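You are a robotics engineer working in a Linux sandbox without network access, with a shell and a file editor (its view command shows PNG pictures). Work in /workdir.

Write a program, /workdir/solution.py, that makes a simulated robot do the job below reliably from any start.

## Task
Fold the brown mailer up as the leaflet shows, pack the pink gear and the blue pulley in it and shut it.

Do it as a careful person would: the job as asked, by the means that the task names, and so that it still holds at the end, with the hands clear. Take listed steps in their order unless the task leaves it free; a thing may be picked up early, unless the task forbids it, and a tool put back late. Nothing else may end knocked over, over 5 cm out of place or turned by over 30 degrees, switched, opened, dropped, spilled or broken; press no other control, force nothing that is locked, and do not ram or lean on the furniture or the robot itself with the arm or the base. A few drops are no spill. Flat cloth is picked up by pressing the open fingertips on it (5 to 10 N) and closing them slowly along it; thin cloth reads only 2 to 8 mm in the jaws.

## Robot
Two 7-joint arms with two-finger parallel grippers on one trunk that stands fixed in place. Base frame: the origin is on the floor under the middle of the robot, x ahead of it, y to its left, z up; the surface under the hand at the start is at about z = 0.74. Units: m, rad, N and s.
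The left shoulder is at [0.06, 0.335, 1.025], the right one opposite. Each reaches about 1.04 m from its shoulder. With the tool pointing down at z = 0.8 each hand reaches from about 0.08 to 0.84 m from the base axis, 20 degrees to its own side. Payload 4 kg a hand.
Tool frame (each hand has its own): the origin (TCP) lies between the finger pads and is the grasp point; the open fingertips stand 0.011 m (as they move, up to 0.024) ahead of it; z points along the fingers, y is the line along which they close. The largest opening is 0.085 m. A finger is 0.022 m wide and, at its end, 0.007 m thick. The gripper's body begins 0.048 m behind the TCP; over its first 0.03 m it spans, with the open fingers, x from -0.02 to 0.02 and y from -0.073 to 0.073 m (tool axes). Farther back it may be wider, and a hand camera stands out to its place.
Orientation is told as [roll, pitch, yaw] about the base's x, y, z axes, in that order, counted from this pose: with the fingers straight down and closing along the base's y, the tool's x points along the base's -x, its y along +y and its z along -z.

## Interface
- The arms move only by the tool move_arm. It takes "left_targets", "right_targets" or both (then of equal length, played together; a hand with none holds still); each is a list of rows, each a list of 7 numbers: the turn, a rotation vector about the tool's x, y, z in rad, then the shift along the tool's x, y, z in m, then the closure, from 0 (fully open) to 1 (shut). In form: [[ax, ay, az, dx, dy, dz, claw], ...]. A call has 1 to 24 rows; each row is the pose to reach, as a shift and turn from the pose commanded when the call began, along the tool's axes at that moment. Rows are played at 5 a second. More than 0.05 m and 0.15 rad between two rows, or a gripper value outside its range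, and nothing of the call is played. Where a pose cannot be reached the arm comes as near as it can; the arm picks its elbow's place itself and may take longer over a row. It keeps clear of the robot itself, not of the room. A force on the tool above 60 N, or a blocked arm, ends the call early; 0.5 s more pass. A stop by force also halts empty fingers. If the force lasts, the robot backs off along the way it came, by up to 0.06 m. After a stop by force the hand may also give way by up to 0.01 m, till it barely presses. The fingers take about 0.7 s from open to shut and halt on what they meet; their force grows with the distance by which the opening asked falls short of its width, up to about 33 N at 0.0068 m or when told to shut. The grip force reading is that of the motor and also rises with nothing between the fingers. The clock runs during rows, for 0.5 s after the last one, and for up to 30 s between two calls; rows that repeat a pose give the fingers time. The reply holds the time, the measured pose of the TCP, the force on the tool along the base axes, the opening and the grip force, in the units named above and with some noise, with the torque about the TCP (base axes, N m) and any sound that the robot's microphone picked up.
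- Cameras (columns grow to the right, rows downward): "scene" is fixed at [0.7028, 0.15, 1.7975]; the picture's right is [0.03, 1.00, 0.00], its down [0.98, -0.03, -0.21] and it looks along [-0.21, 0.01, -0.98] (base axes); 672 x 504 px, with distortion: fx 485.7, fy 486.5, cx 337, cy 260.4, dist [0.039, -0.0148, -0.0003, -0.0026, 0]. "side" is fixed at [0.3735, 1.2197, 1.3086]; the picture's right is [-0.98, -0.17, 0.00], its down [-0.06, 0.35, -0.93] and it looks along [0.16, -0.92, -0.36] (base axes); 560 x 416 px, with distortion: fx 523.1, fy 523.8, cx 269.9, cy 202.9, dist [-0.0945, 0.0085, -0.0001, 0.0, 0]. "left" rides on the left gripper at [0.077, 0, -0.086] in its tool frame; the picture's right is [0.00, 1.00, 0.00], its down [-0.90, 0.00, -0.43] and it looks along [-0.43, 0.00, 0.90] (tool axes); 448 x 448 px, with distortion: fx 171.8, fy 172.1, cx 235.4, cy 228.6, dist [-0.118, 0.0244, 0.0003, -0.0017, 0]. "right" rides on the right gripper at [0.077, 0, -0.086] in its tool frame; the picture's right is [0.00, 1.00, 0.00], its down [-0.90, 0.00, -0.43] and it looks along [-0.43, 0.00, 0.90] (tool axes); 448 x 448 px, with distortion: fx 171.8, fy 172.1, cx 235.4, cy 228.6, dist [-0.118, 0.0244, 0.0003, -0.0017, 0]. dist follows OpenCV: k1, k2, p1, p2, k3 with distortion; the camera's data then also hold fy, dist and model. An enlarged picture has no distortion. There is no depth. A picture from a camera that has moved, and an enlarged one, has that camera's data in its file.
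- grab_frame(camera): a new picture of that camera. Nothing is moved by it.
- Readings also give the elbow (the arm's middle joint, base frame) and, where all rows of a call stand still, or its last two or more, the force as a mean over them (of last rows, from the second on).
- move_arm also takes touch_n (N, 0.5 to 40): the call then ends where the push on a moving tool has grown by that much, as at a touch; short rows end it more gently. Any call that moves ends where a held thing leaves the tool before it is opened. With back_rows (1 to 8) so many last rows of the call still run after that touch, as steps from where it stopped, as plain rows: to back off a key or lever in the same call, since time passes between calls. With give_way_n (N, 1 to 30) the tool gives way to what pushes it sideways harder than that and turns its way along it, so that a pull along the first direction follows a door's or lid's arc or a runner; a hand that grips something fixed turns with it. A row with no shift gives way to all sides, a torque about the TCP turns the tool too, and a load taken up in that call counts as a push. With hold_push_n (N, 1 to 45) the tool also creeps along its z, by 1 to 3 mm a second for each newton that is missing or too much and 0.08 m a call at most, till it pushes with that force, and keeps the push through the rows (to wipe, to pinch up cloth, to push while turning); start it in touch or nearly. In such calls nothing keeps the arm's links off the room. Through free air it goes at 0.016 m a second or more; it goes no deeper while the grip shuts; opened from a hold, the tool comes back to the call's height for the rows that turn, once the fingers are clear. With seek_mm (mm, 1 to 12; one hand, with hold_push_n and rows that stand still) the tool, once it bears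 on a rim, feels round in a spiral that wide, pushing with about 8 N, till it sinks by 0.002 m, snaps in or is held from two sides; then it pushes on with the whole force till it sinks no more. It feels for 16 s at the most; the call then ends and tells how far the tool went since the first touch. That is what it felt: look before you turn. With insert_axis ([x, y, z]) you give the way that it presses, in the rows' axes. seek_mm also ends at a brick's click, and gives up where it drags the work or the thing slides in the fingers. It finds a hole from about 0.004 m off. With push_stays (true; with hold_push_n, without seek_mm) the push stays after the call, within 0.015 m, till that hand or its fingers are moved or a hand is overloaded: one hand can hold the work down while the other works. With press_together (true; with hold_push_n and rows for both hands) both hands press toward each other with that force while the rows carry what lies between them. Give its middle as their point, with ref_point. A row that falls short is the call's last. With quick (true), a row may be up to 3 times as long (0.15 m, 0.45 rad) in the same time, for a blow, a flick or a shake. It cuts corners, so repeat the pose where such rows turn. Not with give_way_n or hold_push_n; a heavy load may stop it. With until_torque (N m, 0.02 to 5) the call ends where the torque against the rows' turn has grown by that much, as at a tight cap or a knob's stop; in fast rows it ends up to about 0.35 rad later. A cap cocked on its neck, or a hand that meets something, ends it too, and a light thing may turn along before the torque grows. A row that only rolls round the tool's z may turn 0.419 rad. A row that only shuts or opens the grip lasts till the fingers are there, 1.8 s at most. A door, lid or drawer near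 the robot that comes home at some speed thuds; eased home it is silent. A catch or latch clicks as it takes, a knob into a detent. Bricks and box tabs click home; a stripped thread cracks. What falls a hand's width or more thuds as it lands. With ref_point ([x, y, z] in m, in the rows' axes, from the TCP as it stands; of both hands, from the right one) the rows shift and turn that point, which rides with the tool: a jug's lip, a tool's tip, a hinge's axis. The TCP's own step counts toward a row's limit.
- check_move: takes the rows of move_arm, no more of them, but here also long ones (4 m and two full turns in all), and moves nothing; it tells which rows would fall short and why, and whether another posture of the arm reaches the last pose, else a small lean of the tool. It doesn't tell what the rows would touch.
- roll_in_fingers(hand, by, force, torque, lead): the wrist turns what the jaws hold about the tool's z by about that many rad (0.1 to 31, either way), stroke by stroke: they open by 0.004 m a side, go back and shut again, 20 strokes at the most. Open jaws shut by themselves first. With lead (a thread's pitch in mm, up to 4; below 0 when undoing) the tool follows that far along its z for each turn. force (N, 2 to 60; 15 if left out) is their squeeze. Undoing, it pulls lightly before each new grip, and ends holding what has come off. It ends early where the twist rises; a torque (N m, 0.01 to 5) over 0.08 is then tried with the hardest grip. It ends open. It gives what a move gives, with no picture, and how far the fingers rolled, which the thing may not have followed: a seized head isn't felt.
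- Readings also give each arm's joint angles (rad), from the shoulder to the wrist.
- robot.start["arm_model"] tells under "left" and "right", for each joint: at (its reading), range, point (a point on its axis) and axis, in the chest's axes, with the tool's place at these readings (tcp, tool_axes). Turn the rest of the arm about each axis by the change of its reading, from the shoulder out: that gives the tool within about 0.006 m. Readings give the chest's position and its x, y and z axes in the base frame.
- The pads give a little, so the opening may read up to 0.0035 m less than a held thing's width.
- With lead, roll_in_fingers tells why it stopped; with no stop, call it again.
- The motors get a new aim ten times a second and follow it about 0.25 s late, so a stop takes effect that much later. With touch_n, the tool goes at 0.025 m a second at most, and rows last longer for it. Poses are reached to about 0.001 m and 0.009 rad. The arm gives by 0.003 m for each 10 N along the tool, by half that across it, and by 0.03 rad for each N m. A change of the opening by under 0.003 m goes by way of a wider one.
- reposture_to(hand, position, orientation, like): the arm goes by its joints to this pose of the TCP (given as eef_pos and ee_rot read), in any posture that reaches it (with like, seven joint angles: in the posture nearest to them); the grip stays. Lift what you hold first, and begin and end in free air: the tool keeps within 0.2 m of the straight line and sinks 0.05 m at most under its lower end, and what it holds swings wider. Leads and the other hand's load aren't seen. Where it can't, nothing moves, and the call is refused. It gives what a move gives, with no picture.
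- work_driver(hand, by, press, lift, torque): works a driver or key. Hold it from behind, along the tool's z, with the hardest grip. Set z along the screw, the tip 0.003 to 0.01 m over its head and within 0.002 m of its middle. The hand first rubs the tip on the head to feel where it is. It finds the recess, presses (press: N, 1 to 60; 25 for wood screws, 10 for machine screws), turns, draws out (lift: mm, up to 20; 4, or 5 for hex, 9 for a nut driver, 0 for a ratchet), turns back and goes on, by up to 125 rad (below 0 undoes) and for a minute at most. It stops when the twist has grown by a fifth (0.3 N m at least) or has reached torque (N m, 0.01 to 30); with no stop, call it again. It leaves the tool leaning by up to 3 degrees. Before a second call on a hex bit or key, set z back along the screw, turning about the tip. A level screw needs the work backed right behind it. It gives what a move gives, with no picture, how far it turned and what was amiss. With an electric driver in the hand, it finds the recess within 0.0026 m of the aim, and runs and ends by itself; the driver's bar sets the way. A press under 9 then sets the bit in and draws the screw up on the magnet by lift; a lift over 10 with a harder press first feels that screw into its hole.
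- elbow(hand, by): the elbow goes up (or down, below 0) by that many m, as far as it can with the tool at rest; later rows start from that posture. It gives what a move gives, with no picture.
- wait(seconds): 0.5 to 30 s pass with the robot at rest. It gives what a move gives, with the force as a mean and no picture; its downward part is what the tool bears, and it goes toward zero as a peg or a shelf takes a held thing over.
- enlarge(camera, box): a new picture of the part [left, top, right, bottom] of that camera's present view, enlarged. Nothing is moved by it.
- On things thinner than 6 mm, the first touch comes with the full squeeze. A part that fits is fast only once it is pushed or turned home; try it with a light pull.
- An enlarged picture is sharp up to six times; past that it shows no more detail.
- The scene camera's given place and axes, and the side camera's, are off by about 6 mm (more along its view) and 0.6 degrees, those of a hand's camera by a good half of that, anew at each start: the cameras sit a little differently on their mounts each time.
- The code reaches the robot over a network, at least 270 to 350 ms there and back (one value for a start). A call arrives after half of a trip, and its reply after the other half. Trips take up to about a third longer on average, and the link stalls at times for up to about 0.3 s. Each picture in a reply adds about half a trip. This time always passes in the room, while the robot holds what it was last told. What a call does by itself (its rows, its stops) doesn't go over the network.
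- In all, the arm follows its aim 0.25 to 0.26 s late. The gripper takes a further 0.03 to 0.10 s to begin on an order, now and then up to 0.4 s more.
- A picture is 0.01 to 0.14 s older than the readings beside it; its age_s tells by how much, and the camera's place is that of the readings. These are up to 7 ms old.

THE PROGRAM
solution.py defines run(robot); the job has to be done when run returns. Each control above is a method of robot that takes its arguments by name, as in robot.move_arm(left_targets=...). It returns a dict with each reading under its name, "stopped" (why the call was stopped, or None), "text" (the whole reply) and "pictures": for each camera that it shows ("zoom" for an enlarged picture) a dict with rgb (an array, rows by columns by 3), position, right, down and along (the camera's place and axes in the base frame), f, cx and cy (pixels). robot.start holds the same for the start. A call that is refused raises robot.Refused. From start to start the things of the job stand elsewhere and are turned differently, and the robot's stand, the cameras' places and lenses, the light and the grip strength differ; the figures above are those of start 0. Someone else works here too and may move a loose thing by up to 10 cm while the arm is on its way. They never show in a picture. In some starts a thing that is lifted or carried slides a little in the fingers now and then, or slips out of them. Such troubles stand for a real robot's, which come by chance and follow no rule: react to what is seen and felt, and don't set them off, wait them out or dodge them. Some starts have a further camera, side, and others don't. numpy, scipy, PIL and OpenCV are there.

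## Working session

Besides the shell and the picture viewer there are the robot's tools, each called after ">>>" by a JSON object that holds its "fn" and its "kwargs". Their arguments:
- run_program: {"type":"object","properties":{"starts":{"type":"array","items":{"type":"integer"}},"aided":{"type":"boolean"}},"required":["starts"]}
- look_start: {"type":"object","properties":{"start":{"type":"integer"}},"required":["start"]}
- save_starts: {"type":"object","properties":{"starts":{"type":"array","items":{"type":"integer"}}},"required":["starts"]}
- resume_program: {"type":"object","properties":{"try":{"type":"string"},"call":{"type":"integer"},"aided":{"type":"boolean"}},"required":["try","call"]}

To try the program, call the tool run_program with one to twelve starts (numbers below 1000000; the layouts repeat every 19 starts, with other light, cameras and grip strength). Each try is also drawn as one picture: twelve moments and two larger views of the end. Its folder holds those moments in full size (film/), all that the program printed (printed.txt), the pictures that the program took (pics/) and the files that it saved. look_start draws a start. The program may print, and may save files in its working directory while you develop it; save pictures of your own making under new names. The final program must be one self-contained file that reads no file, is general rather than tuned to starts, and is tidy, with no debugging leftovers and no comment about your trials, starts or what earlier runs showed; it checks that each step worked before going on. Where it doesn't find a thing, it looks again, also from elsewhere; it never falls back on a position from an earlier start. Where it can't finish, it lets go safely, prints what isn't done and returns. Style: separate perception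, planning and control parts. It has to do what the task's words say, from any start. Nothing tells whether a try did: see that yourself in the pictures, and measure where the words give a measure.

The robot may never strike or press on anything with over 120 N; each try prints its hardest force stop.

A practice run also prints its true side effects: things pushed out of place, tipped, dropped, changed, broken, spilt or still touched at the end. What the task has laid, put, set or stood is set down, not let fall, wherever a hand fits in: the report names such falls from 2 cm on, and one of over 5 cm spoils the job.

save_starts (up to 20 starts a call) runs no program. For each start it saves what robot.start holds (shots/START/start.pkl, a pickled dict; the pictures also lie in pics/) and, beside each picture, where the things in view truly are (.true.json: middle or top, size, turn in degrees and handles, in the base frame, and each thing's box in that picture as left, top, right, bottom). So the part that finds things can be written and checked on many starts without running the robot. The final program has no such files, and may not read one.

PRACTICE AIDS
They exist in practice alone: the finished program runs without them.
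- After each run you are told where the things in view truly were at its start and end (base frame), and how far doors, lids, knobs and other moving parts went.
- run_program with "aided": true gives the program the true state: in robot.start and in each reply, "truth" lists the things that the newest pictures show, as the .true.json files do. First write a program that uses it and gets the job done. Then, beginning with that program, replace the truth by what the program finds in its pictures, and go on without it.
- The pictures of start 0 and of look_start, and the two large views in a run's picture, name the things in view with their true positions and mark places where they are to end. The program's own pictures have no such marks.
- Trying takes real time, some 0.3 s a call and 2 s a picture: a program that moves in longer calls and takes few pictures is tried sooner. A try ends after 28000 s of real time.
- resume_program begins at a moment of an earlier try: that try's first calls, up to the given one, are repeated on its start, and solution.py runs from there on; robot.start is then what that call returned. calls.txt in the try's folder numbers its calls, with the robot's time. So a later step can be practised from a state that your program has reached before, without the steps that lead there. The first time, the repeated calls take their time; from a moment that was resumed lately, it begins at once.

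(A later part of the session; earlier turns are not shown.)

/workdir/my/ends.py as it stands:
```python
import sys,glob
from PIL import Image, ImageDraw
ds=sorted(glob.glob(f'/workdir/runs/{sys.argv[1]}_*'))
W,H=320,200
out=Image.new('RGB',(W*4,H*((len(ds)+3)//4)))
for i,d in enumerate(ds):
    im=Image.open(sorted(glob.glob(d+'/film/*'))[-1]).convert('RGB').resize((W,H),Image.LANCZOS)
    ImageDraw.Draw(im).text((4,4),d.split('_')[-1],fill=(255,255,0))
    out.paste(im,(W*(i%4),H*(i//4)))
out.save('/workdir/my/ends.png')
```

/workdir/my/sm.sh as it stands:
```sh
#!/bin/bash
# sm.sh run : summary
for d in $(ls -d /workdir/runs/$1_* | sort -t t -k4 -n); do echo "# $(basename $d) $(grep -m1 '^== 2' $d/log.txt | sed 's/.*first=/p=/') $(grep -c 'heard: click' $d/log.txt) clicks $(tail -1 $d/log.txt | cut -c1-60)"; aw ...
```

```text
truly, at the start (base frame, m): brown mailer middle [0.488, -0.082, 0.741], turned -58.0 degrees; pink gear middle [0.369, 0.232, 0.748], turned 98.0 degrees; brown mailer inside top [0.491, -0.08, 0.743], turned -58.0 degrees; blue pulley middle [0.483, -0.364, 0.748], turned 163.0 degrees; brown mailer left lid wing middle [0.572, 0.088, 0.741], turned to 0.0 degrees (shut 90.0, open 0.0); brown mailer left back ear middle [0.499, 0.052, 0.741], turned to 0.0 degrees (shut 90.0, open 0.0); brown mailer lid middle [0.625, 0.004, 0.741], turned to -0.0 degrees (shut 90.0, open 0.0); brown mailer back wall middle [0.557, -0.038, 0.741], turned to -0.0 degrees (shut 90.0, open 0.0); brown mailer left outer wall middle [0.424, 0.018, 0.741], turned to -0.0 degrees (shut 90.0, open 0.0); brown mailer left wall top middle [0.406, 0.047, 0.741], turned to -0.0 degrees (shut 90.0, open 0.0); brown mailer right front ear middle [0.477, -0.216, 0.741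], turned to -0.0 degrees (shut 90.0, open 0.0); brown mailer left inner wall middle [0.389, 0.075, 0.741], turned to -0.0 degrees (shut 90.0, open 0.0); brown mailer tuck flap middle [0.69, 0.045, 0.741], turned to -0.0 degrees (shut 90.0, open 0.0); brown mailer right wall top middle [0.57, -0.212, 0.741], turned to -0.0 degrees (shut 90.0, open 0.0); brown mailer right outer wall middle [0.551, -0.183, 0.741], turned to -0.0 degrees (shut 90.0, open 0.0); brown mailer right inner wall middle [0.587, -0.239, 0.741], turned to -0.0 degrees (shut 90.0, open 0.0)
truly, at the end (base frame, m): brown mailer middle [0.469, -0.061, 0.741], turned -88.0 degrees; pink gear middle [0.49, -0.021, 0.751], turned 16.0 degrees; brown mailer inside top [0.473, -0.061, 0.743], turned -88.0 degrees; blue pulley middle [0.481, -0.091, 0.751], turned -137.0 degrees; heat sink middle [0.42, 0.285, 0.746], turned -85.0 degrees; cooling fan middle [0.345, 0.315, 0.75], turned -100.0 degrees; heat sink middle [0.42, 0.345, 0.746], turned -98.0 degrees; heat sink middle [0.48, 0.285, 0.746], turned -93.0 degrees; heat sink middle [0.48, 0.345, 0.746], turned -76.0 degrees; humidity meter middle [0.38, -0.49, 0.748], turned -90.0 degrees; wireless module middle [0.545, 0.345, 0.746], turned -83.0 degrees; refill coil middle [0.53, -0.505, 0.761], turned -90.0 degrees; brown mailer right wall top middle [0.471, -0.146, 0.803], turned to 88.9 degrees (shut 90.0, open 0.0); desiccant pod middle [0.37, -0.58, 0.768], turned -90.0 degrees; brown mailer right front ear middle [0.439, -0.147, 0.773], turned to 89.4 degrees (shut 90.0, open 0.0); brown mailer right outer wall middle [0.472, -0.149, 0.772], turned to 89.5 degrees (shut 90.0, open 0.0)
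truly, parts that move: brown mailer left lid wing turns from 90 (shut) to 0 (open) degrees: 0 at the start, -0.1 to 172 on the way, 103.2 at the end; brown mailer left back ear turns from 90 (shut) to 0 (open) degrees: 0 at the start, -0.2 to 148.4 on the way, 89.5 at the end; brown mailer lid turns from 90 (shut) to 0 (open) degrees: -0 at the start, -0 to 91.4 on the way, 91.4 at the end; brown mailer back wall turns from 90 (shut) to 0 (open) degrees: -0 at the start, -0.7 to 130.1 on the way, 91.3 at the end; brown mailer left outer wall turns from 90 (shut) to 0 (open) degrees: -0 at the start, -0.5 to 90.4 on the way, 89.6 at the end; brown mailer left wall top turns from 90 (shut) to 0 (open) degrees: -0 at the start, -0.3 to 98.5 on the way, 85.6 at the end; brown mailer right front ear turns from 90 (shut) to 0 (open) degrees: -0 at the start, -34.1 to 142.9 on the way, 89.4 at the end; brown mailer left inner wall turns from 90 (shut) to 0 (open) degrees: -0 at the start, -0.7 to 108.6 on the way, 93.7 at the end
finished

start 863535: the program ran to its end; ended at 704 s after 389 calls; force stops 0; side effects: none; picture: runs/080_start863535/film.png
truly, at the start (base frame, m): brown mailer middle [0.432, 0.0, 0.741], turned -79.0 degrees; pink gear middle [0.36, 0.316, 0.748], turned 160.0 degrees; brown mailer inside top [0.436, 0.001, 0.743], turned -79.0 degrees; blue pulley middle [0.333, -0.246, 0.748], turned 138.0 degrees; brown mailer right inner wall middle [0.467, -0.182, 0.741], turned to -0.0 degrees (shut 90.0, open 0.0); brown mailer right wall top middle [0.461, -0.15, 0.741], turned to -0.0 degrees (shut 90.0, open 0.0); brown mailer left back ear middle [0.49, 0.121, 0.741], turned to 0.0 degrees (shut 90.0, open 0.0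); brown mailer right outer wall middle [0.454, -0.117, 0.741], turned to -0.0 degrees (shut 90.0, open 0.0); brown mailer left lid wing middle [0.572, 0.129, 0.741], turned to 0.0 degrees (shut 90.0, open 0.0); brown mailer right back ear middle [0.531, -0.09, 0.741], turned to 0.0 degrees (shut 90.0, open 0.0); brown mailer left wall top middle [0.403, 0.15, 0.741], turned to -0.0 degrees (shut 90.0, open 0.0); brown mailer left inner wall middle [0.396, 0.183, 0.741], turned to -0.0 degrees (shut 90.0, open 0.0); brown mailer left outer wall middle [0.409, 0.117, 0.741], turned to -0.0 degrees (shut 90.0, open 0.0); refill coil middle [0.53, -0.355, 0.761], turned -90.0 degrees; brown mailer right front ear middle [0.373, -0.121, 0.741], turned to -0.0 degrees (shut 90.0, open 0.0); brown mailer right lid wing middle [0.61, -0.066, 0.741], turned to 0.0 degrees (shut 90.0, open 0.0)
truly, at the end (base frame, m): brown mailer middle [0.462, 0.058, 0.741], turned -90.0 degrees; pink gear middle [0.483, 0.1, 0.751], turned 169.0 degrees; brown mailer inside top [0.466, 0.058, 0.743], turned -90.0 degrees; blue pulley middle [0.476, 0.028, 0.751], turned -131.0 degrees; humidity meter middle [0.38, -0.34, 0.748], turned -90.0 degrees; heat sink middle [0.42, 0.435, 0.746], turned -85.0 degrees; desiccant pod middle [0.37, -0.43, 0.768], turned -90.0 degrees; cooling fan middle [0.345, 0.465, 0.75], turned -100.0 degrees; heat sink middle [0.48, 0.435, 0.746], turned -93.0 degrees; refill coil middle [0.53, -0.355, 0.761], turned -90.0 degrees; heat sink middle [0.42, 0.495, 0.746], turned -98.0 degrees; heat sink middle [0.48, 0.495, 0.746], turned -76.0 degrees; brown mailer left wall top middle [0.462, 0.144, 0.803], turned to 86.6 degrees (shut 90.0, open 0.0); brown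 mailer left front ear middle [0.429, 0.143, 0.773], turned to 89.4 degrees (shut 90.0, open 0.0); wireless module middle [0.545, 0.495, 0.746], turned -83.0 degrees; brown mailer left outer wall middle [0.462, 0.147, 0.772], turned to 89.5 degrees (shut 90.0, open 0.0)
truly, parts that move: brown mailer right inner wall turns from 90 (shut) to 0 (open) degrees: -0 at the start, -0.8 to 109.3 on the way, 93.6 at the end; brown mailer right wall top turns from 90 (shut) to 0 (open) degrees: -0 at the start, -0.3 to 97.9 on the way, 85.7 at the end; brown mailer left back ear turns from 90 (shut) to 0 (open) degrees: 0 at the start, 0 to 151.2 on the way, 89.5 at the end; brown mailer right outer wall turns from 90 (shut) to 0 (open) degrees: -0 at the start, -3.3 to 90.4 on the way, 89.6 at the end; brown mailer left lid wing turns from 90 (shut) to 0 (open) degrees: 0 at the start, -0.6 to 154.7 on the way, 89 at the end; brown mailer right back ear turns from 90 (shut) to 0 (open) degrees: 0 at the start, -0.9 to 153.1 on the way, 89.5 at the end; brown mailer left wall top turns from 90 (shut) to 0 (open) degrees: -0 at the start, -0.2 to 97.7 on the way, 86.6 at the end; brown mailer left inner wall turns from 90 (shut) to 0 (open) degrees: -0 at the start, -0.5 to 108.4 on the way, 92.7 at the end
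finished

start 925096: the program ran to its end; ended at 729 s after 392 calls; force stops 0; side effects: none; picture: runs/080_start925096/film.png
truly, at the start (base frame, m): brown mailer middle [0.45, -0.092, 0.741], turned 39.0 degrees; pink gear middle [0.381, 0.244, 0.748], turned -135.0 degrees; brown mailer inside top [0.447, -0.088, 0.743], turned 39.0 degrees; blue pulley middle [0.553, -0.294, 0.748], turned -2.0 degrees; brown mailer left front ear middle [0.416, -0.222, 0.741], turned to -0.0 degrees (shut 90.0, open 0.0); brown mailer right back ear middle [0.483, 0.038, 0.741], turned to 0.0 degrees (shut 90.0, open 0.0); brown mailer right inner wall middle [0.595, 0.024, 0.741], turned to -0.0 degrees (shut 90.0, open 0.0); brown mailer right wall top middle [0.569, 0.004, 0.741], turned to -0.0 degrees (shut 90.0, open 0.0); brown mailer front wall middle [0.501, -0.155, 0.741], turned to 0.0 degrees (shut 90.0, open 0.0); brown mailer right lid wing middle [0.426, 0.097, 0.741], turned to 0.0 degrees (shut 90.0, open 0.0); brown mailer right outer wall middle [0.543, -0.017, 0.741], turned to -0.0 degrees (shut 90.0, open 0.0); brown mailer left outer wall middle [0.357, -0.166, 0.741], turned to -0.0 degrees (shut 90.0, open 0.0); brown mailer left wall top middle [0.33, -0.187, 0.741], turned to -0.0 degrees (shut 90.0, open 0.0); refill coil middle [0.48, -0.455, 0.761], turned -90.0 degrees; leaflet middle [0.769, -0.033, 0.873], turned -94.0 degrees; brown mailer left inner wall middle [0.304, -0.207, 0.741], turned to -0.0 degrees (shut 90.0, open 0.0)
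truly, at the end (base frame, m): brown mailer middle [0.47, -0.058, 0.741], turned -89.0 degrees; pink gear middle [0.488, -0.019, 0.751], turned -165.0 degrees; brown mailer inside top [0.474, -0.058, 0.743], turned -89.0 degrees; blue pulley middle [0.479, -0.089, 0.751], turned 29.0 degrees; heat sink middle [0.37, 0.335, 0.746], turned -85.0 degrees; heat sink middle [0.43, 0.335, 0.746], turned -93.0 degrees; heat sink middle [0.37, 0.395, 0.746], turned -98.0 degrees; heat sink middle [0.43, 0.395, 0.746], turned -76.0 degrees; refill coil middle [0.48, -0.455, 0.761], turned -90.0 degrees; humidity meter middle [0.33, -0.44, 0.748], turned -90.0 degrees; cooling fan middle [0.295, 0.365, 0.75], turned -100.0 degrees; wireless module middle [0.495, 0.395, 0.746], turned -83.0 degrees; brown mailer right wall top middle [0.471, -0.143, 0.803], turned to 86.1 degrees (shut 90.0, open 0.0); desiccant pod middle [0.32, -0.53, 0.768], turned -90.0 degrees; brown mailer right front ear middle [0.439, -0.144, 0.773], turned to 89.4 degrees (shut 90.0, open 0.0); brown mailer right outer wall middle [0.471, -0.147, 0.772], turned to 89.5 degrees (shut 90.0, open 0.0)
truly, parts that move: brown mailer left front ear turns from 90 (shut) to 0 (open) degrees: -0 at the start, -30.3 to 141.1 on the way, 89.4 at the end; brown mailer right back ear turns from 90 (shut) to 0 (open) degrees: 0 at the start, -1.1 to 151.8 on the way, 89.5 at the end; brown mailer right inner wall turns from 90 (shut) to 0 (open) degrees: -0 at the start, -0 to 109.2 on the way, 93.2 at the end; brown mailer right wall top turns from 90 (shut) to 0 (open) degrees: -0 at the start, -0 to 97.2 on the way, 86.1 at the end; brown mailer front wall turns from 90 (shut) to 0 (open) degrees: 0 at the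 start, 0 to 149.5 on the way, 83.1 at the end; brown mailer right lid wing turns from 90 (shut) to 0 (open) degrees: 0 at the start, -0.8 to 153.9 on the way, 89 at the end; brown mailer right outer wall turns from 90 (shut) to 0 (open) degrees: -0 at the start, -4.3 to 90.3 on the way, 89.5 at the end; brown mailer left outer wall turns from 90 (shut) to 0 (open) degrees: -0 at the start, -3.8 to 90.6 on the way, 89.6 at the end
Setback while trying to fold the first side: an ear has jammed.
finished

start 815695: the program ran to its end; ended at 632 s after 338 calls; force stops 0; side effects: none; picture: runs/080_start815695/film.png
truly, at the start (base frame, m): brown mailer middle [0.519, 0.026, 0.741], turned -161.0 degrees; pink gear middle [0.439, 0.256, 0.748], turned -23.0 degrees; brown mailer inside top [0.52, 0.022, 0.743], turned -161.0 degrees; blue pulley middle [0.599, -0.291, 0.748], turned 149.0 degrees; brown mailer right lid wing middle [0.477, -0.16, 0.741], turned to 0.0 degrees (shut 90.0, open 0.0); brown mailer lid middle [0.571, -0.128, 0.741], turned to -0.0 degrees (shut 90.0, open 0.0); brown mailer tuck flap middle [0.595, -0.201, 0.741], turned to -0.0 degrees (shut 90.0, open 0.0); brown mailer right back ear middle [0.443, -0.085, 0.741], turned to 0.0 degrees (shut 90.0, open 0.0); brown mailer back wall middle [0.545, -0.052, 0.741], turned to -0.0 degrees (shut 90.0, open 0.0); heat sink middle [0.48, 0.385, 0.746], turned -93.0 degrees; heat sink middle [0.42, 0.385, 0.746], turned -85.0 degrees; brown mailer left lid wing middle [0.665, -0.096, 0.741], turned to 0.0 degrees (shut 90.0, open 0.0); brown mailer front wall middle [0.492, 0.103, 0.741], turned to 0.0 degrees (shut 90.0, open 0.0); brown mailer right outer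 wall middle [0.406, -0.012, 0.741], turned to -0.0 degrees (shut 90.0, open 0.0); brown mailer left front ear middle [0.595, 0.137, 0.741], turned to -0.0 degrees (shut 90.0, open 0.0); brown mailer left back ear middle [0.646, -0.016, 0.741], turned to 0.0 degrees (shut 90.0, open 0.0)
truly, at the end (base frame, m): brown mailer middle [0.47, 0.063, 0.741], turned -93.0 degrees; pink gear middle [0.488, 0.103, 0.751], turned -16.0 degrees; brown mailer inside top [0.474, 0.062, 0.743], turned -93.0 degrees; blue pulley middle [0.479, 0.031, 0.751], turned -121.0 degrees; humidity meter middle [0.38, -0.39, 0.748], turned -90.0 degrees; heat sink middle [0.42, 0.385, 0.746], turned -85.0 degrees; cooling fan middle [0.345, 0.415, 0.75], turned -100.0 degrees; heat sink middle [0.48, 0.385, 0.746], turned -93.0 degrees; heat sink middle [0.42, 0.445, 0.746], turned -98.0 degrees; desiccant pod middle [0.37, -0.48, 0.768], turned -90.0 degrees; brown mailer left wall top middle [0.474, 0.148, 0.803], turned to 85.4 degrees (shut 90.0, open 0.0); refill coil middle [0.53, -0.405, 0.761], turned -90.0 degrees; heat sink middle [0.48, 0.445, 0.746], turned -76.0 degrees; brown mailer left front ear middle [0.442, 0.149, 0.773], turned to 89.4 degrees (shut 90.0, open 0.0); brown mailer left outer wall middle [0.474, 0.151, 0.772], turned to 89.6 degrees (shut 90.0, open 0.0); brown mailer left lid wing middle [0.475, 0.14, 0.778], turned to 89.8 degrees (shut 90.0, open 0.0)
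truly, parts that move: brown mailer right lid wing turns from 90 (shut) to 0 (open) degrees: 0 at the start, 0 to 172 on the way, 103.2 at the end; brown mailer lid turns from 90 (shut) to 0 (open) degrees: -0 at the start, -0 to 91.4 on the way, 91.4 at the end; brown mailer tuck flap turns from 90 (shut) to 0 (open) degrees: -0 at the start, -0 to 109 on the way, 88 at the end; brown mailer right back ear turns from 90 (shut) to 0 (open) degrees: 0 at the start, 0 to 145.4 on the way, 89.5 at the end; brown mailer back wall turns from 90 (shut) to 0 (open) degrees: -0 at the start, -0.4 to 130.1 on the way, 91.3 at the end; brown mailer left lid wing turns from 90 (shut) to 0 (open) degrees: 0 at the start, -0.6 to 156.1 on the way, 89.8 at the end; brown mailer front wall turns from 90 (shut) to 0 (open) degrees: 0 at the start, 0 to 150.1 on the way, 82.9 at the end; brown mailer right outer wall turns from 90 (shut) to 0 (open) degrees: -0 at the start, -1.1 to 90.4 on the way, 89.6 at the end
finished

start 663791: the program ran to its end; ended at 716 s after 388 calls; force stops 0; side effects: none; picture: runs/080_start663791/film.png
truly, at the start (base frame, m): brown mailer middle [0.617, 0.019, 0.741], turned -146.0 degrees; pink gear middle [0.475, 0.304, 0.748], turned 144.0 degrees; brown mailer inside top [0.619, 0.015, 0.743], turned -146.0 degrees; blue pulley middle [0.519, -0.222, 0.748], turned 173.0 degrees; brown mailer right back ear middle [0.573, -0.108, 0.741], turned to 0.0 degrees (shut 90.0, open 0.0); brown mailer right inner wall middle [0.463, -0.086, 0.741], turned to -0.0 degrees (shut 90.0, open 0.0); brown mailer right lid wing middle [0.626, -0.172, 0.741], turned to 0.0 degrees (shut 90.0, open 0.0); brown mailer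 right wall top middle [0.491, -0.067, 0.741], turned to -0.0 degrees (shut 90.0, open 0.0); brown mailer right outer wall middle [0.519, -0.048, 0.741], turned to -0.0 degrees (shut 90.0, open 0.0); heat sink middle [0.47, 0.385, 0.746], turned -85.0 degrees; brown mailer front wall middle [0.571, 0.086, 0.741], turned to 0.0 degrees (shut 90.0, open 0.0); heat sink middle [0.53, 0.385, 0.746], turned -93.0 degrees; humidity meter middle [0.43, -0.39, 0.748], turned -90.0 degrees; refill coil middle [0.58, -0.405, 0.761], turned -90.0 degrees; brown mailer left front ear middle [0.661, 0.145, 0.741], turned to -0.0 degrees (shut 90.0, open 0.0); brown mailer right front ear middle [0.483, 0.025, 0.741], turned to -0.0 degrees (shut 90.0, open 0.0)
truly, at the end (base frame, m): brown mailer middle [0.469, 0.058, 0.741], turned -90.0 degrees; pink gear middle [0.488, 0.101, 0.751], turned 62.0 degrees; brown mailer inside top [0.473, 0.058, 0.743], turned -90.0 degrees; blue pulley middle [0.482, 0.03, 0.751], turned -110.0 degrees; humidity meter middle [0.43, -0.39, 0.748], turned -90.0 degrees; cooling fan middle [0.395, 0.415, 0.75], turned -100.0 degrees; heat sink middle [0.47, 0.385, 0.746], turned -85.0 degrees; desiccant pod middle [0.42, -0.48, 0.768], turned -90.0 degrees; brown mailer left wall top middle [0.47, 0.143, 0.803], turned to 86.6 degrees (shut 90.0, open 0.0); heat sink middle [0.47, 0.445, 0.746], turned -98.0 degrees; heat sink middle [0.53, 0.385, 0.746], turned -93.0 degrees; brown mailer left front ear middle [0.437, 0.143, 0.773], turned to 89.4 degrees (shut 90.0, open 0.0); brown mailer left outer wall middle [0.47, 0.146, 0.772], turned to 89.5 degrees (shut 90.0, open 0.0); heat sink middle [0.53, 0.445, 0.746], turned -76.0 degrees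; brown mailer left lid wing middle [0.471, 0.135, 0.778], turned to 89.8 degrees (shut 90.0, open 0.0); brown mailer left inner wall middle [0.47, 0.139, 0.773], turned to 92.7 degrees (shut 90.0, open 0.0)
truly, parts that move: brown mailer right back ear turns from 90 (shut) to 0 (open) degrees: 0 at the start, 0 to 141.8 on the way, 89.5 at the end; brown mailer right inner wall turns from 90 (shut) to 0 (open) degrees: -0 at the start, -0.7 to 109.2 on the way, 92.2 at the end; brown mailer right lid wing turns from 90 (shut) to 0 (open) degrees: 0 at the start, 0 to 172 on the way, 103.2 at the end; brown mailer right wall top turns from 90 (shut) to 0 (open) degrees: -0 at the start, -0.1 to 98.6 on the way, 87.1 at the end; brown mailer right outer wall turns from 90 (shut) to 0 (open) degrees: -0 at the start, -1.2 to 90.5 on the way, 89.5 at the end; brown mailer front wall turns from 90 (shut) to 0 (open) degrees: 0 at the start, 0 to 150 on the way, 83.2 at the end; brown mailer left front ear turns from 90 (shut) to 0 (open) degrees: -0 at the start, -33.1 to 144.9 on the way, 89.4 at the end; brown mailer right front ear turns from 90 (shut) to 0 (open) degrees: -0 at the start, -33.1 to 140.3 on the way, 89.4 at the end
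Setback while trying to fold the second side: the fingers struck the side wall.
finished

start 39908: the program ran to its end; ended at 660 s after 369 calls; force stops 0; side effects: none; picture: runs/080_start39908/film.png
truly, at the start (base frame, m): brown mailer middle [0.351, -0.033, 0.741], turned -54.0 degrees; pink gear middle [0.445, 0.259, 0.748], turned 57.0 degrees; brown mailer inside top [0.354, -0.03, 0.743], turned -54.0 degrees; blue pulley middle [0.495, -0.288, 0.748], turned 24.0 degrees; brown mailer left lid wing middle [0.424, 0.143, 0.741], turned to 0.0 degrees (shut 90.0, open 0.0); refill coil middle [0.48, -0.405, 0.761], turned -90.0 degrees; brown mailer right inner wall middle [0.46, -0.183, 0.741], turned to -0.0 degrees (shut 90.0, open 0.0); brown mailer left back ear middle [0.353, 0.102, 0.741], turned to 0.0 degrees (shut 90.0, open 0.0); brown mailer right wall top middle [0.441, -0.156, 0.741], turned to -0.0 degrees (shut 90.0, open 0.0); brown mailer lid middle [0.482, 0.063, 0.741], turned to -0.0 degrees (shut 90.0, open 0.0); brown mailer tuck flap middle [0.544, 0.108, 0.741], turned to -0.0 degrees (shut 90.0, open 0.0); brown mailer right outer wall middle [0.421, -0.129, 0.741], turned to -0.0 degrees (shut 90.0, open 0.0); brown mailer back wall middle [0.417, 0.016, 0.741], turned to -0.0 degrees (shut 90.0, open 0.0); brown mailer right front ear middle [0.349, -0.167, 0.741], turned to -0.0 degrees (shut 90.0, open 0.0); humidity meter middle [0.33, -0.39, 0.748], turned -90.0 degrees; brown mailer left outer wall middle [0.281, 0.064, 0.741], turned to -0.0 degrees (shut 90.0, open 0.0)
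truly, at the end (base frame, m): brown mailer middle [0.468, 0.059, 0.741], turned -91.0 degrees; pink gear middle [0.488, 0.1, 0.751], turned 70.0 degrees; brown mailer inside top [0.472, 0.059, 0.743], turned -91.0 degrees; blue pulley middle [0.48, 0.028, 0.751], turned 115.0 degrees; heat sink middle [0.43, 0.385, 0.746], turned -93.0 degrees; heat sink middle [0.37, 0.385, 0.746], turned -85.0 degrees; refill coil middle [0.48, -0.405, 0.761], turned -90.0 degrees; humidity meter middle [0.33, -0.39, 0.748], turned -90.0 degrees; heat sink middle [0.43, 0.445, 0.746], turned -76.0 degrees; heat sink middle [0.37, 0.445, 0.746], turned -98.0 degrees; brown mailer left wall top middle [0.47, 0.144, 0.803], turned to 85.6 degrees (shut 90.0, open 0.0); cooling fan middle [0.295, 0.415, 0.75], turned -100.0 degrees; desiccant pod middle [0.32, -0.48, 0.768], turned -90.0 degrees; wireless module middle [0.495, 0.445, 0.746], turned -83.0 degrees; brown mailer left front ear middle [0.437, 0.145, 0.773], turned to 89.4 degrees (shut 90.0, open 0.0); brown mailer left outer wall middle [0.47, 0.148, 0.772], turned to 89.6 degrees (shut 90.0, open 0.0)
truly, parts that move: brown mailer left lid wing turns from 90 (shut) to 0 (open) degrees: 0 at the start, -0.3 to 157.9 on the way, 90.8 at the end; brown mailer right inner wall turns from 90 (shut) to 0 (open) degrees: -0 at the start, -0.3 to 99.1 on the way, 94 at the end; brown mailer left back ear turns from 90 (shut) to 0 (open) degrees: 0 at the start, 0 to 149.5 on the way, 89.5 at the end; brown mailer right wall top turns from 90 (shut) to 0 (open) degrees: -0 at the start, -0 to 97.6 on the way, 85.3 at the end; brown mailer lid turns from 90 (shut) to 0 (open) degrees: -0 at the start, -0 to 91.4 on the way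, 91.4 at the end; brown mailer tuck flap turns from 90 (shut) to 0 (open) degrees: -0 at the start, -0 to 110 on the way, 88 at the end; brown mailer right outer wall turns from 90 (shut) to 0 (open) degrees: -0 at the start, -2.1 to 90.4 on the way, 89.6 at the end; brown mailer back wall turns from 90 (shut) to 0 (open) degrees: -0 at the start, -0.7 to 130 on the way, 91.3 at the end
finished

start 583594: the program ran to its end; ended at 700 s after 372 calls; force stops 0; side effects: none; picture: runs/080_start583594/film.png
truly, at the start (base frame, m): brown mailer middle [0.477, 0.092, 0.741], turned -165.0 degrees; pink gear middle [0.355, 0.247, 0.748], turned 118.0 degrees; brown mailer inside top [0.478, 0.088, 0.743], turned -165.0 degrees; blue pulley middle [0.609, -0.22, 0.748], turned 105.0 degrees; wireless module middle [0.545, 0.395, 0.746], turned -83.0 degrees; heat sink middle [0.48, 0.335, 0.746], turned -93.0 degrees; heat sink middle [0.48, 0.395, 0.746], turned -76.0 degrees; brown mailer tuck flap middle [0.54, -0.139, 0.741], turned to -0.0 degrees (shut 90.0, open 0.0); brown mailer lid middle [0.519, -0.065, 0.741], turned to -0.0 degrees (shut 90.0, open 0.0); heat sink middle [0.42, 0.335, 0.746], turned -85.0 degrees; heat sink middle [0.42, 0.395, 0.746], turned -98.0 degrees; brown mailer left lid wing middle [0.615, -0.039, 0.741], turned to 0.0 degrees (shut 90.0, open 0.0); brown mailer right lid wing middle [0.424, -0.091, 0.741], turned to 0.0 degrees (shut 90.0, open 0.0); brown mailer back wall middle [0.498, 0.012, 0.741], turned to -0.0 degrees (shut 90.0, open 0.0); cooling fan middle [0.345, 0.365, 0.75], turned -100.0 degrees; brown mailer left back ear middle [0.602, 0.042, 0.741], turned to 0.0 degrees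 (shut 90.0, open 0.0)
truly, at the end (base frame, m): brown mailer middle [0.47, -0.063, 0.741], turned -90.0 degrees; pink gear middle [0.491, -0.021, 0.751], turned 120.0 degrees; brown mailer inside top [0.474, -0.063, 0.743], turned -90.0 degrees; blue pulley middle [0.482, -0.091, 0.751], turned 104.0 degrees; heat sink middle [0.42, 0.335, 0.746], turned -85.0 degrees; cooling fan middle [0.345, 0.365, 0.75], turned -100.0 degrees; humidity meter middle [0.38, -0.44, 0.748], turned -90.0 degrees; heat sink middle [0.48, 0.335, 0.746], turned -93.0 degrees; heat sink middle [0.42, 0.395, 0.746], turned -98.0 degrees; heat sink middle [0.48, 0.395, 0.746], turned -76.0 degrees; brown mailer right wall top middle [0.47, -0.148, 0.803], turned to 88.2 degrees (shut 90.0, open 0.0); refill coil middle [0.53, -0.455, 0.761], turned -90.0 degrees; desiccant pod middle [0.37, -0.53, 0.768], turned -90.0 degrees; wireless module middle [0.545, 0.395, 0.746], turned -83.0 degrees; brown mailer right front ear middle [0.439, -0.148, 0.772], turned to 89.4 degrees (shut 90.0, open 0.0); brown mailer right outer wall middle [0.47, -0.151, 0.772], turned to 89.5 degrees (shut 90.0, open 0.0)
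truly, parts that move: brown mailer tuck flap turns from 90 (shut) to 0 (open) degrees: -0 at the start, -0 to 108.1 on the way, 88.1 at the end; brown mailer lid turns from 90 (shut) to 0 (open) degrees: -0 at the start, -0 to 91.4 on the way, 91.4 at the end; brown mailer left lid wing turns from 90 (shut) to 0 (open) degrees: 0 at the start, 0 to 172 on the way, 101.7 at the end; brown mailer right lid wing turns from 90 (shut) to 0 (open) degrees: 0 at the start, -0.8 to 156.3 on the way, 89.9 at the end; brown mailer back wall turns from 90 (shut) to 0 (open) degrees: -0 at the start, -0 to 130.2 on the way, 91.3 at the end; brown mailer left back ear turns from 90 (shut) to 0 (open) degrees: 0 at the start, -0.9 to 150.2 on the way, 89.5 at the end; brown mailer right back ear turns from 90 (shut) to 0 (open) degrees: 0 at the start, 0 to 148.3 on the way, 89.5 at the end; brown mailer front wall turns from 90 (shut) to 0 (open) degrees: 0 at the start, 0 to 150.4 on the way, 85.3 at the end
finished

start 313909: the program ran to its end; ended at 703 s after 383 calls; force stops 0; side effects: none; picture: runs/080_start313909/film.png
truly, at the start (base frame, m): brown mailer middle [0.697, 0.01, 0.741], turned 126.0 degrees; pink gear middle [0.672, 0.27, 0.748], turned -151.0 degrees; brown mailer inside top [0.694, 0.008, 0.743], turned 126.0 degrees; blue pulley middle [0.664, -0.3, 0.748], turned -176.0 degrees; brown mailer right inner wall middle [0.588, 0.161, 0.741], turned to -0.0 degrees (shut 90.0, open 0.0); brown mailer right wall top middle [0.607, 0.134, 0.741], turned to -0.0 degrees (shut 90.0, open 0.0); brown mailer right outer wall middle [0.627, 0.106, 0.741], turned to -0.0 degrees (shut 90.0, open 0.0); cooling fan middle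 [0.595, 0.415, 0.75], turned -100.0 degrees; brown mailer right back ear middle [0.569, 0.05, 0.741], turned to 0.0 degrees (shut 90.0, open 0.0); filament clip middle [0.63, -0.6, 0.746], turned -105.0 degrees; heat sink middle [0.67, 0.385, 0.746], turned -85.0 degrees; brown mailer right front ear middle [0.699, 0.144, 0.741], turned to -0.0 degrees (shut 90.0, open 0.0); brown mailer right lid wing middle [0.507, -0.005, 0.741], turned to 0.0 degrees (shut 90.0, open 0.0); filament clip middle [0.63, -0.545, 0.746], turned -80.0 degrees; desiccant pod middle [0.62, -0.48, 0.768], turned -90.0 degrees; heat sink middle [0.67, 0.445, 0.746], turned -98.0 degrees
truly, at the end (base frame, m): brown mailer middle [0.603, 0.064, 0.741], turned -91.0 degrees; pink gear middle [0.621, 0.101, 0.751], turned -145.0 degrees; brown mailer inside top [0.607, 0.064, 0.743], turned -91.0 degrees; blue pulley middle [0.613, 0.031, 0.751], turned -91.0 degrees; cooling fan middle [0.595, 0.415, 0.75], turned -100.0 degrees; brown mailer left wall top middle [0.605, 0.149, 0.803], turned to 82.5 degrees (shut 90.0, open 0.0); brown mailer left front ear middle [0.572, 0.15, 0.773], turned to 89.4 degrees (shut 90.0, open 0.0); humidity meter middle [0.63, -0.39, 0.748], turned -90.0 degrees; desiccant pod middle [0.62, -0.48, 0.768], turned -90.0 degrees; brown mailer left outer wall middle [0.605, 0.152, 0.772], turned to 89.6 degrees (shut 90.0, open 0.0); brown mailer left inner wall middle [0.605, 0.145, 0.774], turned to 96.7 degrees (shut 90.0, open 0.0); brown mailer left lid wing middle [0.606, 0.14, 0.778], turned to 91.9 degrees (shut 90.0, open 0.0); heat sink middle [0.67, 0.385, 0.746], turned -85.0 degrees; brown mailer left back ear middle [0.633, 0.148, 0.77], turned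 to 89.5 degrees (shut 90.0, open 0.0); heat sink middle [0.67, 0.445, 0.746], turned -98.0 degrees; brown mailer front wall middle [0.548, 0.065, 0.771], turned to 82.6 degrees (shut 90.0, open 0.0)
truly, parts that move: brown mailer right inner wall turns from 90 (shut) to 0 (open) degrees: -0 at the start, -0.4 to 109.3 on the way, 96.6 at the end; brown mailer right wall top turns from 90 (shut) to 0 (open) degrees: -0 at the start, -0 to 97.9 on the way, 82.6 at the end; brown mailer right outer wall turns from 90 (shut) to 0 (open) degrees: -0 at the start, -3.9 to 90.4 on the way, 89.6 at the end; brown mailer right back ear turns from 90 (shut) to 0 (open) degrees: 0 at the start, 0 to 147.1 on the way, 89.5 at the end; brown mailer right front ear turns from 90 (shut) to 0 (open) degrees: -0 at the start, -29.7 to 142 on the way, 89.4 at the end; brown mailer right lid wing turns from 90 (shut) to 0 (open) degrees: 0 at the start, 0 to 172 on the way, 103.2 at the end; brown mailer tuck flap turns from 90 (shut) to 0 (open) degrees: -0 at the start, -0 to 106.6 on the way, 88 at the end; brown mailer left lid wing turns from 90 (shut) to 0 (open) degrees: 0 at the start, -0.4 to 159.6 on the way, 91.9 at the end
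finished

start 811900: the program ran to its end; ended at 680 s after 375 calls; force stops 0; side effects: none; picture: runs/080_start811900/film.png
truly, at the start (base frame, m): brown mailer middle [0.411, -0.061, 0.741], turned -100.0 degrees; pink gear middle [0.571, 0.196, 0.748], turned 41.0 degrees; brown mailer inside top [0.414, -0.062, 0.743], turned -100.0 degrees; blue pulley middle [0.483, -0.286, 0.748], turned 120.0 degrees; brown mailer left back ear middle [0.509, 0.031, 0.741], turned to 0.0 degrees (shut 90.0, open 0.0); brown mailer left inner wall middle [0.443, 0.122, 0.741], turned to -0.0 degrees (shut 90.0, open 0.0); brown mailer left wall top middle [0.437, 0.09, 0.741], turned to -0.0 degrees (shut 90.0, open 0.0); brown mailer left outer wall middle [0.431, 0.056, 0.741], turned to -0.0 degrees (shut 90.0, open 0.0); brown mailer left lid wing middle [0.588, 0.009, 0.741], turned to 0.0 degrees (shut 90.0, open 0.0); brown mailer right lid wing middle [0.553, -0.187, 0.741], turned to 0.0 degrees (shut 90.0, open 0.0); brown mailer right back ear middle [0.471, -0.181, 0.741], turned to 0.0 degrees (shut 90.0, open 0.0); brown mailer left front ear middle [0.35, 0.059, 0.741], turned to -0.0 degrees (shut 90.0, open 0.0); heat sink middle [0.43, 0.285, 0.746], turned -93.0 degrees; brown mailer back wall middle [0.491, -0.075, 0.741], turned to -0.0 degrees (shut 90.0, open 0.0); refill coil middle [0.48, -0.505, 0.761], turned -90.0 degrees; brown mailer right inner wall middle [0.378, -0.244, 0.741], turned to -0.0 degrees (shut 90.0, open 0.0)
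truly, at the end (base frame, m): brown mailer middle [0.468, -0.065, 0.741], turned -89.0 degrees; pink gear middle [0.484, -0.021, 0.751], turned -41.0 degrees; brown mailer inside top [0.472, -0.064, 0.743], turned -89.0 degrees; blue pulley middle [0.48, -0.093, 0.751], turned 154.0 degrees; heat sink middle [0.37, 0.285, 0.746], turned -85.0 degrees; heat sink middle [0.43, 0.285, 0.746], turned -93.0 degrees; heat sink middle [0.37, 0.345, 0.746], turned -98.0 degrees; heat sink middle [0.43, 0.345, 0.746], turned -76.0 degrees; cooling fan middle [0.295, 0.315, 0.75], turned -100.0 degrees; wireless module middle [0.495, 0.345, 0.746], turned -83.0 degrees; refill coil middle [0.48, -0.505, 0.761], turned -90.0 degrees; humidity meter middle [0.33, -0.49, 0.748], turned -90.0 degrees; brown mailer right wall top middle [0.47, -0.15, 0.803], turned to 89.1 degrees (shut 90.0, open 0.0); desiccant pod middle [0.32, -0.58, 0.768], turned -90.0 degrees; brown mailer right front ear middle [0.437, -0.15, 0.773], turned to 89.4 degrees (shut 90.0, open 0.0); brown mailer right outer wall middle [0.47, -0.153, 0.772], turned to 89.5 degrees (shut 90.0, open 0.0)
truly, parts that move: brown mailer left back ear turns from 90 (shut) to 0 (open) degrees: 0 at the start, -1.1 to 146.4 on the way, 89.5 at the end; brown mailer left inner wall turns from 90 (shut) to 0 (open) degrees: -0 at the start, -0.1 to 109.8 on the way, 93.7 at the end; brown mailer left wall top turns from 90 (shut) to 0 (open) degrees: -0 at the start, -0.2 to 95.6 on the way, 85.6 at the end; brown mailer left outer wall turns from 90 (shut) to 0 (open) degrees: -0 at the start, -4 to 90.3 on the way, 89.6 at the end; brown mailer left lid wing turns from 90 (shut) to 0 (open) degrees: 0 at the start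, 0 to 172 on the way, 100.2 at the end; brown mailer right lid wing turns from 90 (shut) to 0 (open) degrees: 0 at the start, -0.8 to 155.7 on the way, 89.2 at the end; brown mailer right back ear turns from 90 (shut) to 0 (open) degrees: 0 at the start, 0 to 155.2 on the way, 89.5 at the end; brown mailer left front ear turns from 90 (shut) to 0 (open) degrees: -0 at the start, -34.8 to 141.7 on the way, 89.4 at the end
finished
```

```bash
cd /workdir/my; python3 ends.py 080; ./sm.sh 080 | cut -c1-170; echo; grep -B14 -A3 'SETBACK' /workdir/runs/080_start925096/log.txt | cut -c1-170; echo; grep -B12 -A6 'SETBACK' /workdir/runs/080_start663791/log.txt | cut -c1-170
```

```text
# 080_start313909 p=-1 pose [650 56 740 -168] mat[752 20 740] 2 clicks == end call 383 t=703
   8 @342   note: stopped in row 13 (right hand): the held thing left the tool; the commanded pose is now the measured one
# 080_start321861 p=1 pose [462 -66 740 -27] mat[500 -32 740] 2 clicks == end call 352 t=662
   8 @311   note: stopped in row 13 (left hand): the held thing left the tool; the commanded pose is now the measured one
# 080_start39908 p=1 pose [404 -28 740 -26] mat[452 12 740] 2 clicks == end call 369 t=660
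   8 @328   note: stopped in row 13 (right hand): the held thing left the tool; the commanded pose is now the measured one
# 080_start450227 p=1 pose [452 -121 740 -26] mat[500 -80 740] 2 clicks == end call 338 t=613
# 080_start583594 p=-1 pose [467 5 740 -164] mat[504 -40 740] 2 clicks == end call 372 t=700
# 080_start663791 p=-1 pose [505 49 740 -155] mat[552 12 740] 2 clicks == end call 388 t=716
   4 @192   note: stopped in row 11 (right hand): the held thing left the tool; the commanded pose is now the measured one
   5 @208 !! SETBACK the fingers struck the side wall
# 080_start779418 p=1 pose [480 -19 740 -23] mat[552 12 740] 2 clicks == end call 352 t=662
# 080_start811900 p=-1 pose [403 -59 740 -155] mat[448 -96 740] 2 clicks == end call 375 t=680
# 080_start815695 p=-1 pose [464 44 740 -161] mat[500 8 740] 2 clicks == end call 338 t=632
# 080_start863535 p=1 pose [453 31 740 -25] mat[500 68 740] 2 clicks == end call 389 t=704
# 080_start925096 p=1 pose [420 -80 740 -12] mat[452 -40 740] 2 clicks == end call 392 t=728
   4 @140 !! SETBACK an ear has jammed
# 080_start927449 p=-1 pose [453 5 740 -153] mat[500 -36 740] 2 clicks == end call 362 t=630

122 lift_back:392>release:84 l[-47 -55 91]w32.1
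123 stand_wal:402>lift_back:393 l[-200 -25 149]
124 stand_wal:404 r[64 30 28]F[0 -1 4]w2.5j56=0.6,-0.05
126 stand_wal:406 r[64 53 36]F[0 -1 4]w2.5
129 FIT stand_wal:409 ag0.98 shift[-1.4 0 0.3] front=86 rfront ear=-14 |
== 4 fold the first side call 129 t=220 first=1 pose [391 -40 740 -89] mat[452 -40 740]
130 fold_side:434 l[-200 -25 149] rF[-1 -2 4]
131 fold_side:435>carry_mai:89 r[68 135 35]F[0 -2 5]w3.2
132 fold_side:436 l[-200 -25 149]
135 FIT fold_side:437>side_stag:452 ag1.00 shift[-0.3 -1.2 -0.2] rfront ear=-15 |
136 fold_side:439>fold_ear:460 l[-110 -86 31]j56=0.6,0.09 rF[0 -2 5]
137 fold_side:439>fold_ear:461 l[-85 -16 29]F[-5 -3 1] rF[5 2 3]
138 fold_side:439>fold_ear:462 l[-71 -26 27]F[-16 -4 5] rF[14 5 6]
140 fold_side:439>fold_ear:466 l[-162 -15 74] rF[1 1 5]
!! SETBACK an ear has jammed
141 withdraw:675>let_go:99 l[-207 -14 112] rF[1 1 5]
142 withdraw:677>stand_by:105 l[-350 -75 250]w60.2 rF[0 2 5]
143 reposture left [-0.88 0.32 -1.19 1.83 0.31 1.22 2.56] [-0.5 0.2 0]

  note: heard: click
195 fold_side:449>roll_in:527 r[87 -5 11]F[1 -2 8]w9.6
196 fold_side:449>roll_in:528 r[85 -6 15]w19.9
197 fold_side:449>roll_in:529 r[83 -13 85]
198 fold_side:449>roll_in:530 r[83 -11 65]F[0 -1 9]
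199 fold_side:449>roll_in:531 r[200 -24 150]
202 FIT roll_in:532>side_stag:452 ag0.88 shift[0.3 0.2 -0.6] lfront ear=-9 |
== 5 fold the second side call 202 t=352 first=-1 pose [476 13 740 -90] mat[552 12 740]
203 steady_si:425>hover:142 r[85 -15 110]w34.1
206 FIT steady_si:425>hover:143 ag0.86 shift[-1.0 0.5 0]  |
207 steady_si:426>pinch:48 r[85 -14 89]w34.1
208 steady_si:426>pinch:49 r[84 -5 35]F[3 -2 12]w34.1
!! SETBACK the fingers struck the side wall
209 release:83>unclasp:77 l[-64 51 36]w70.8 rF[1 -1 9]
210 let_go:97>release:84 l[-164 56 82]w70.8 rF[0 -1 8]
211 withdraw:677>stand_by:105 l[-325 -75 250]w60.1 rF[2 -1 8]
212 reposture left [-0.96 0.32 -1.20 1.83 0.31 1.22 2.63] [0 -0.3 0.4]
213 withdraw:675>let_go:99 r[87 -13 90]w34.1
214 withdraw:677>stand_by:105 r[336 -80 250]w60.9
```

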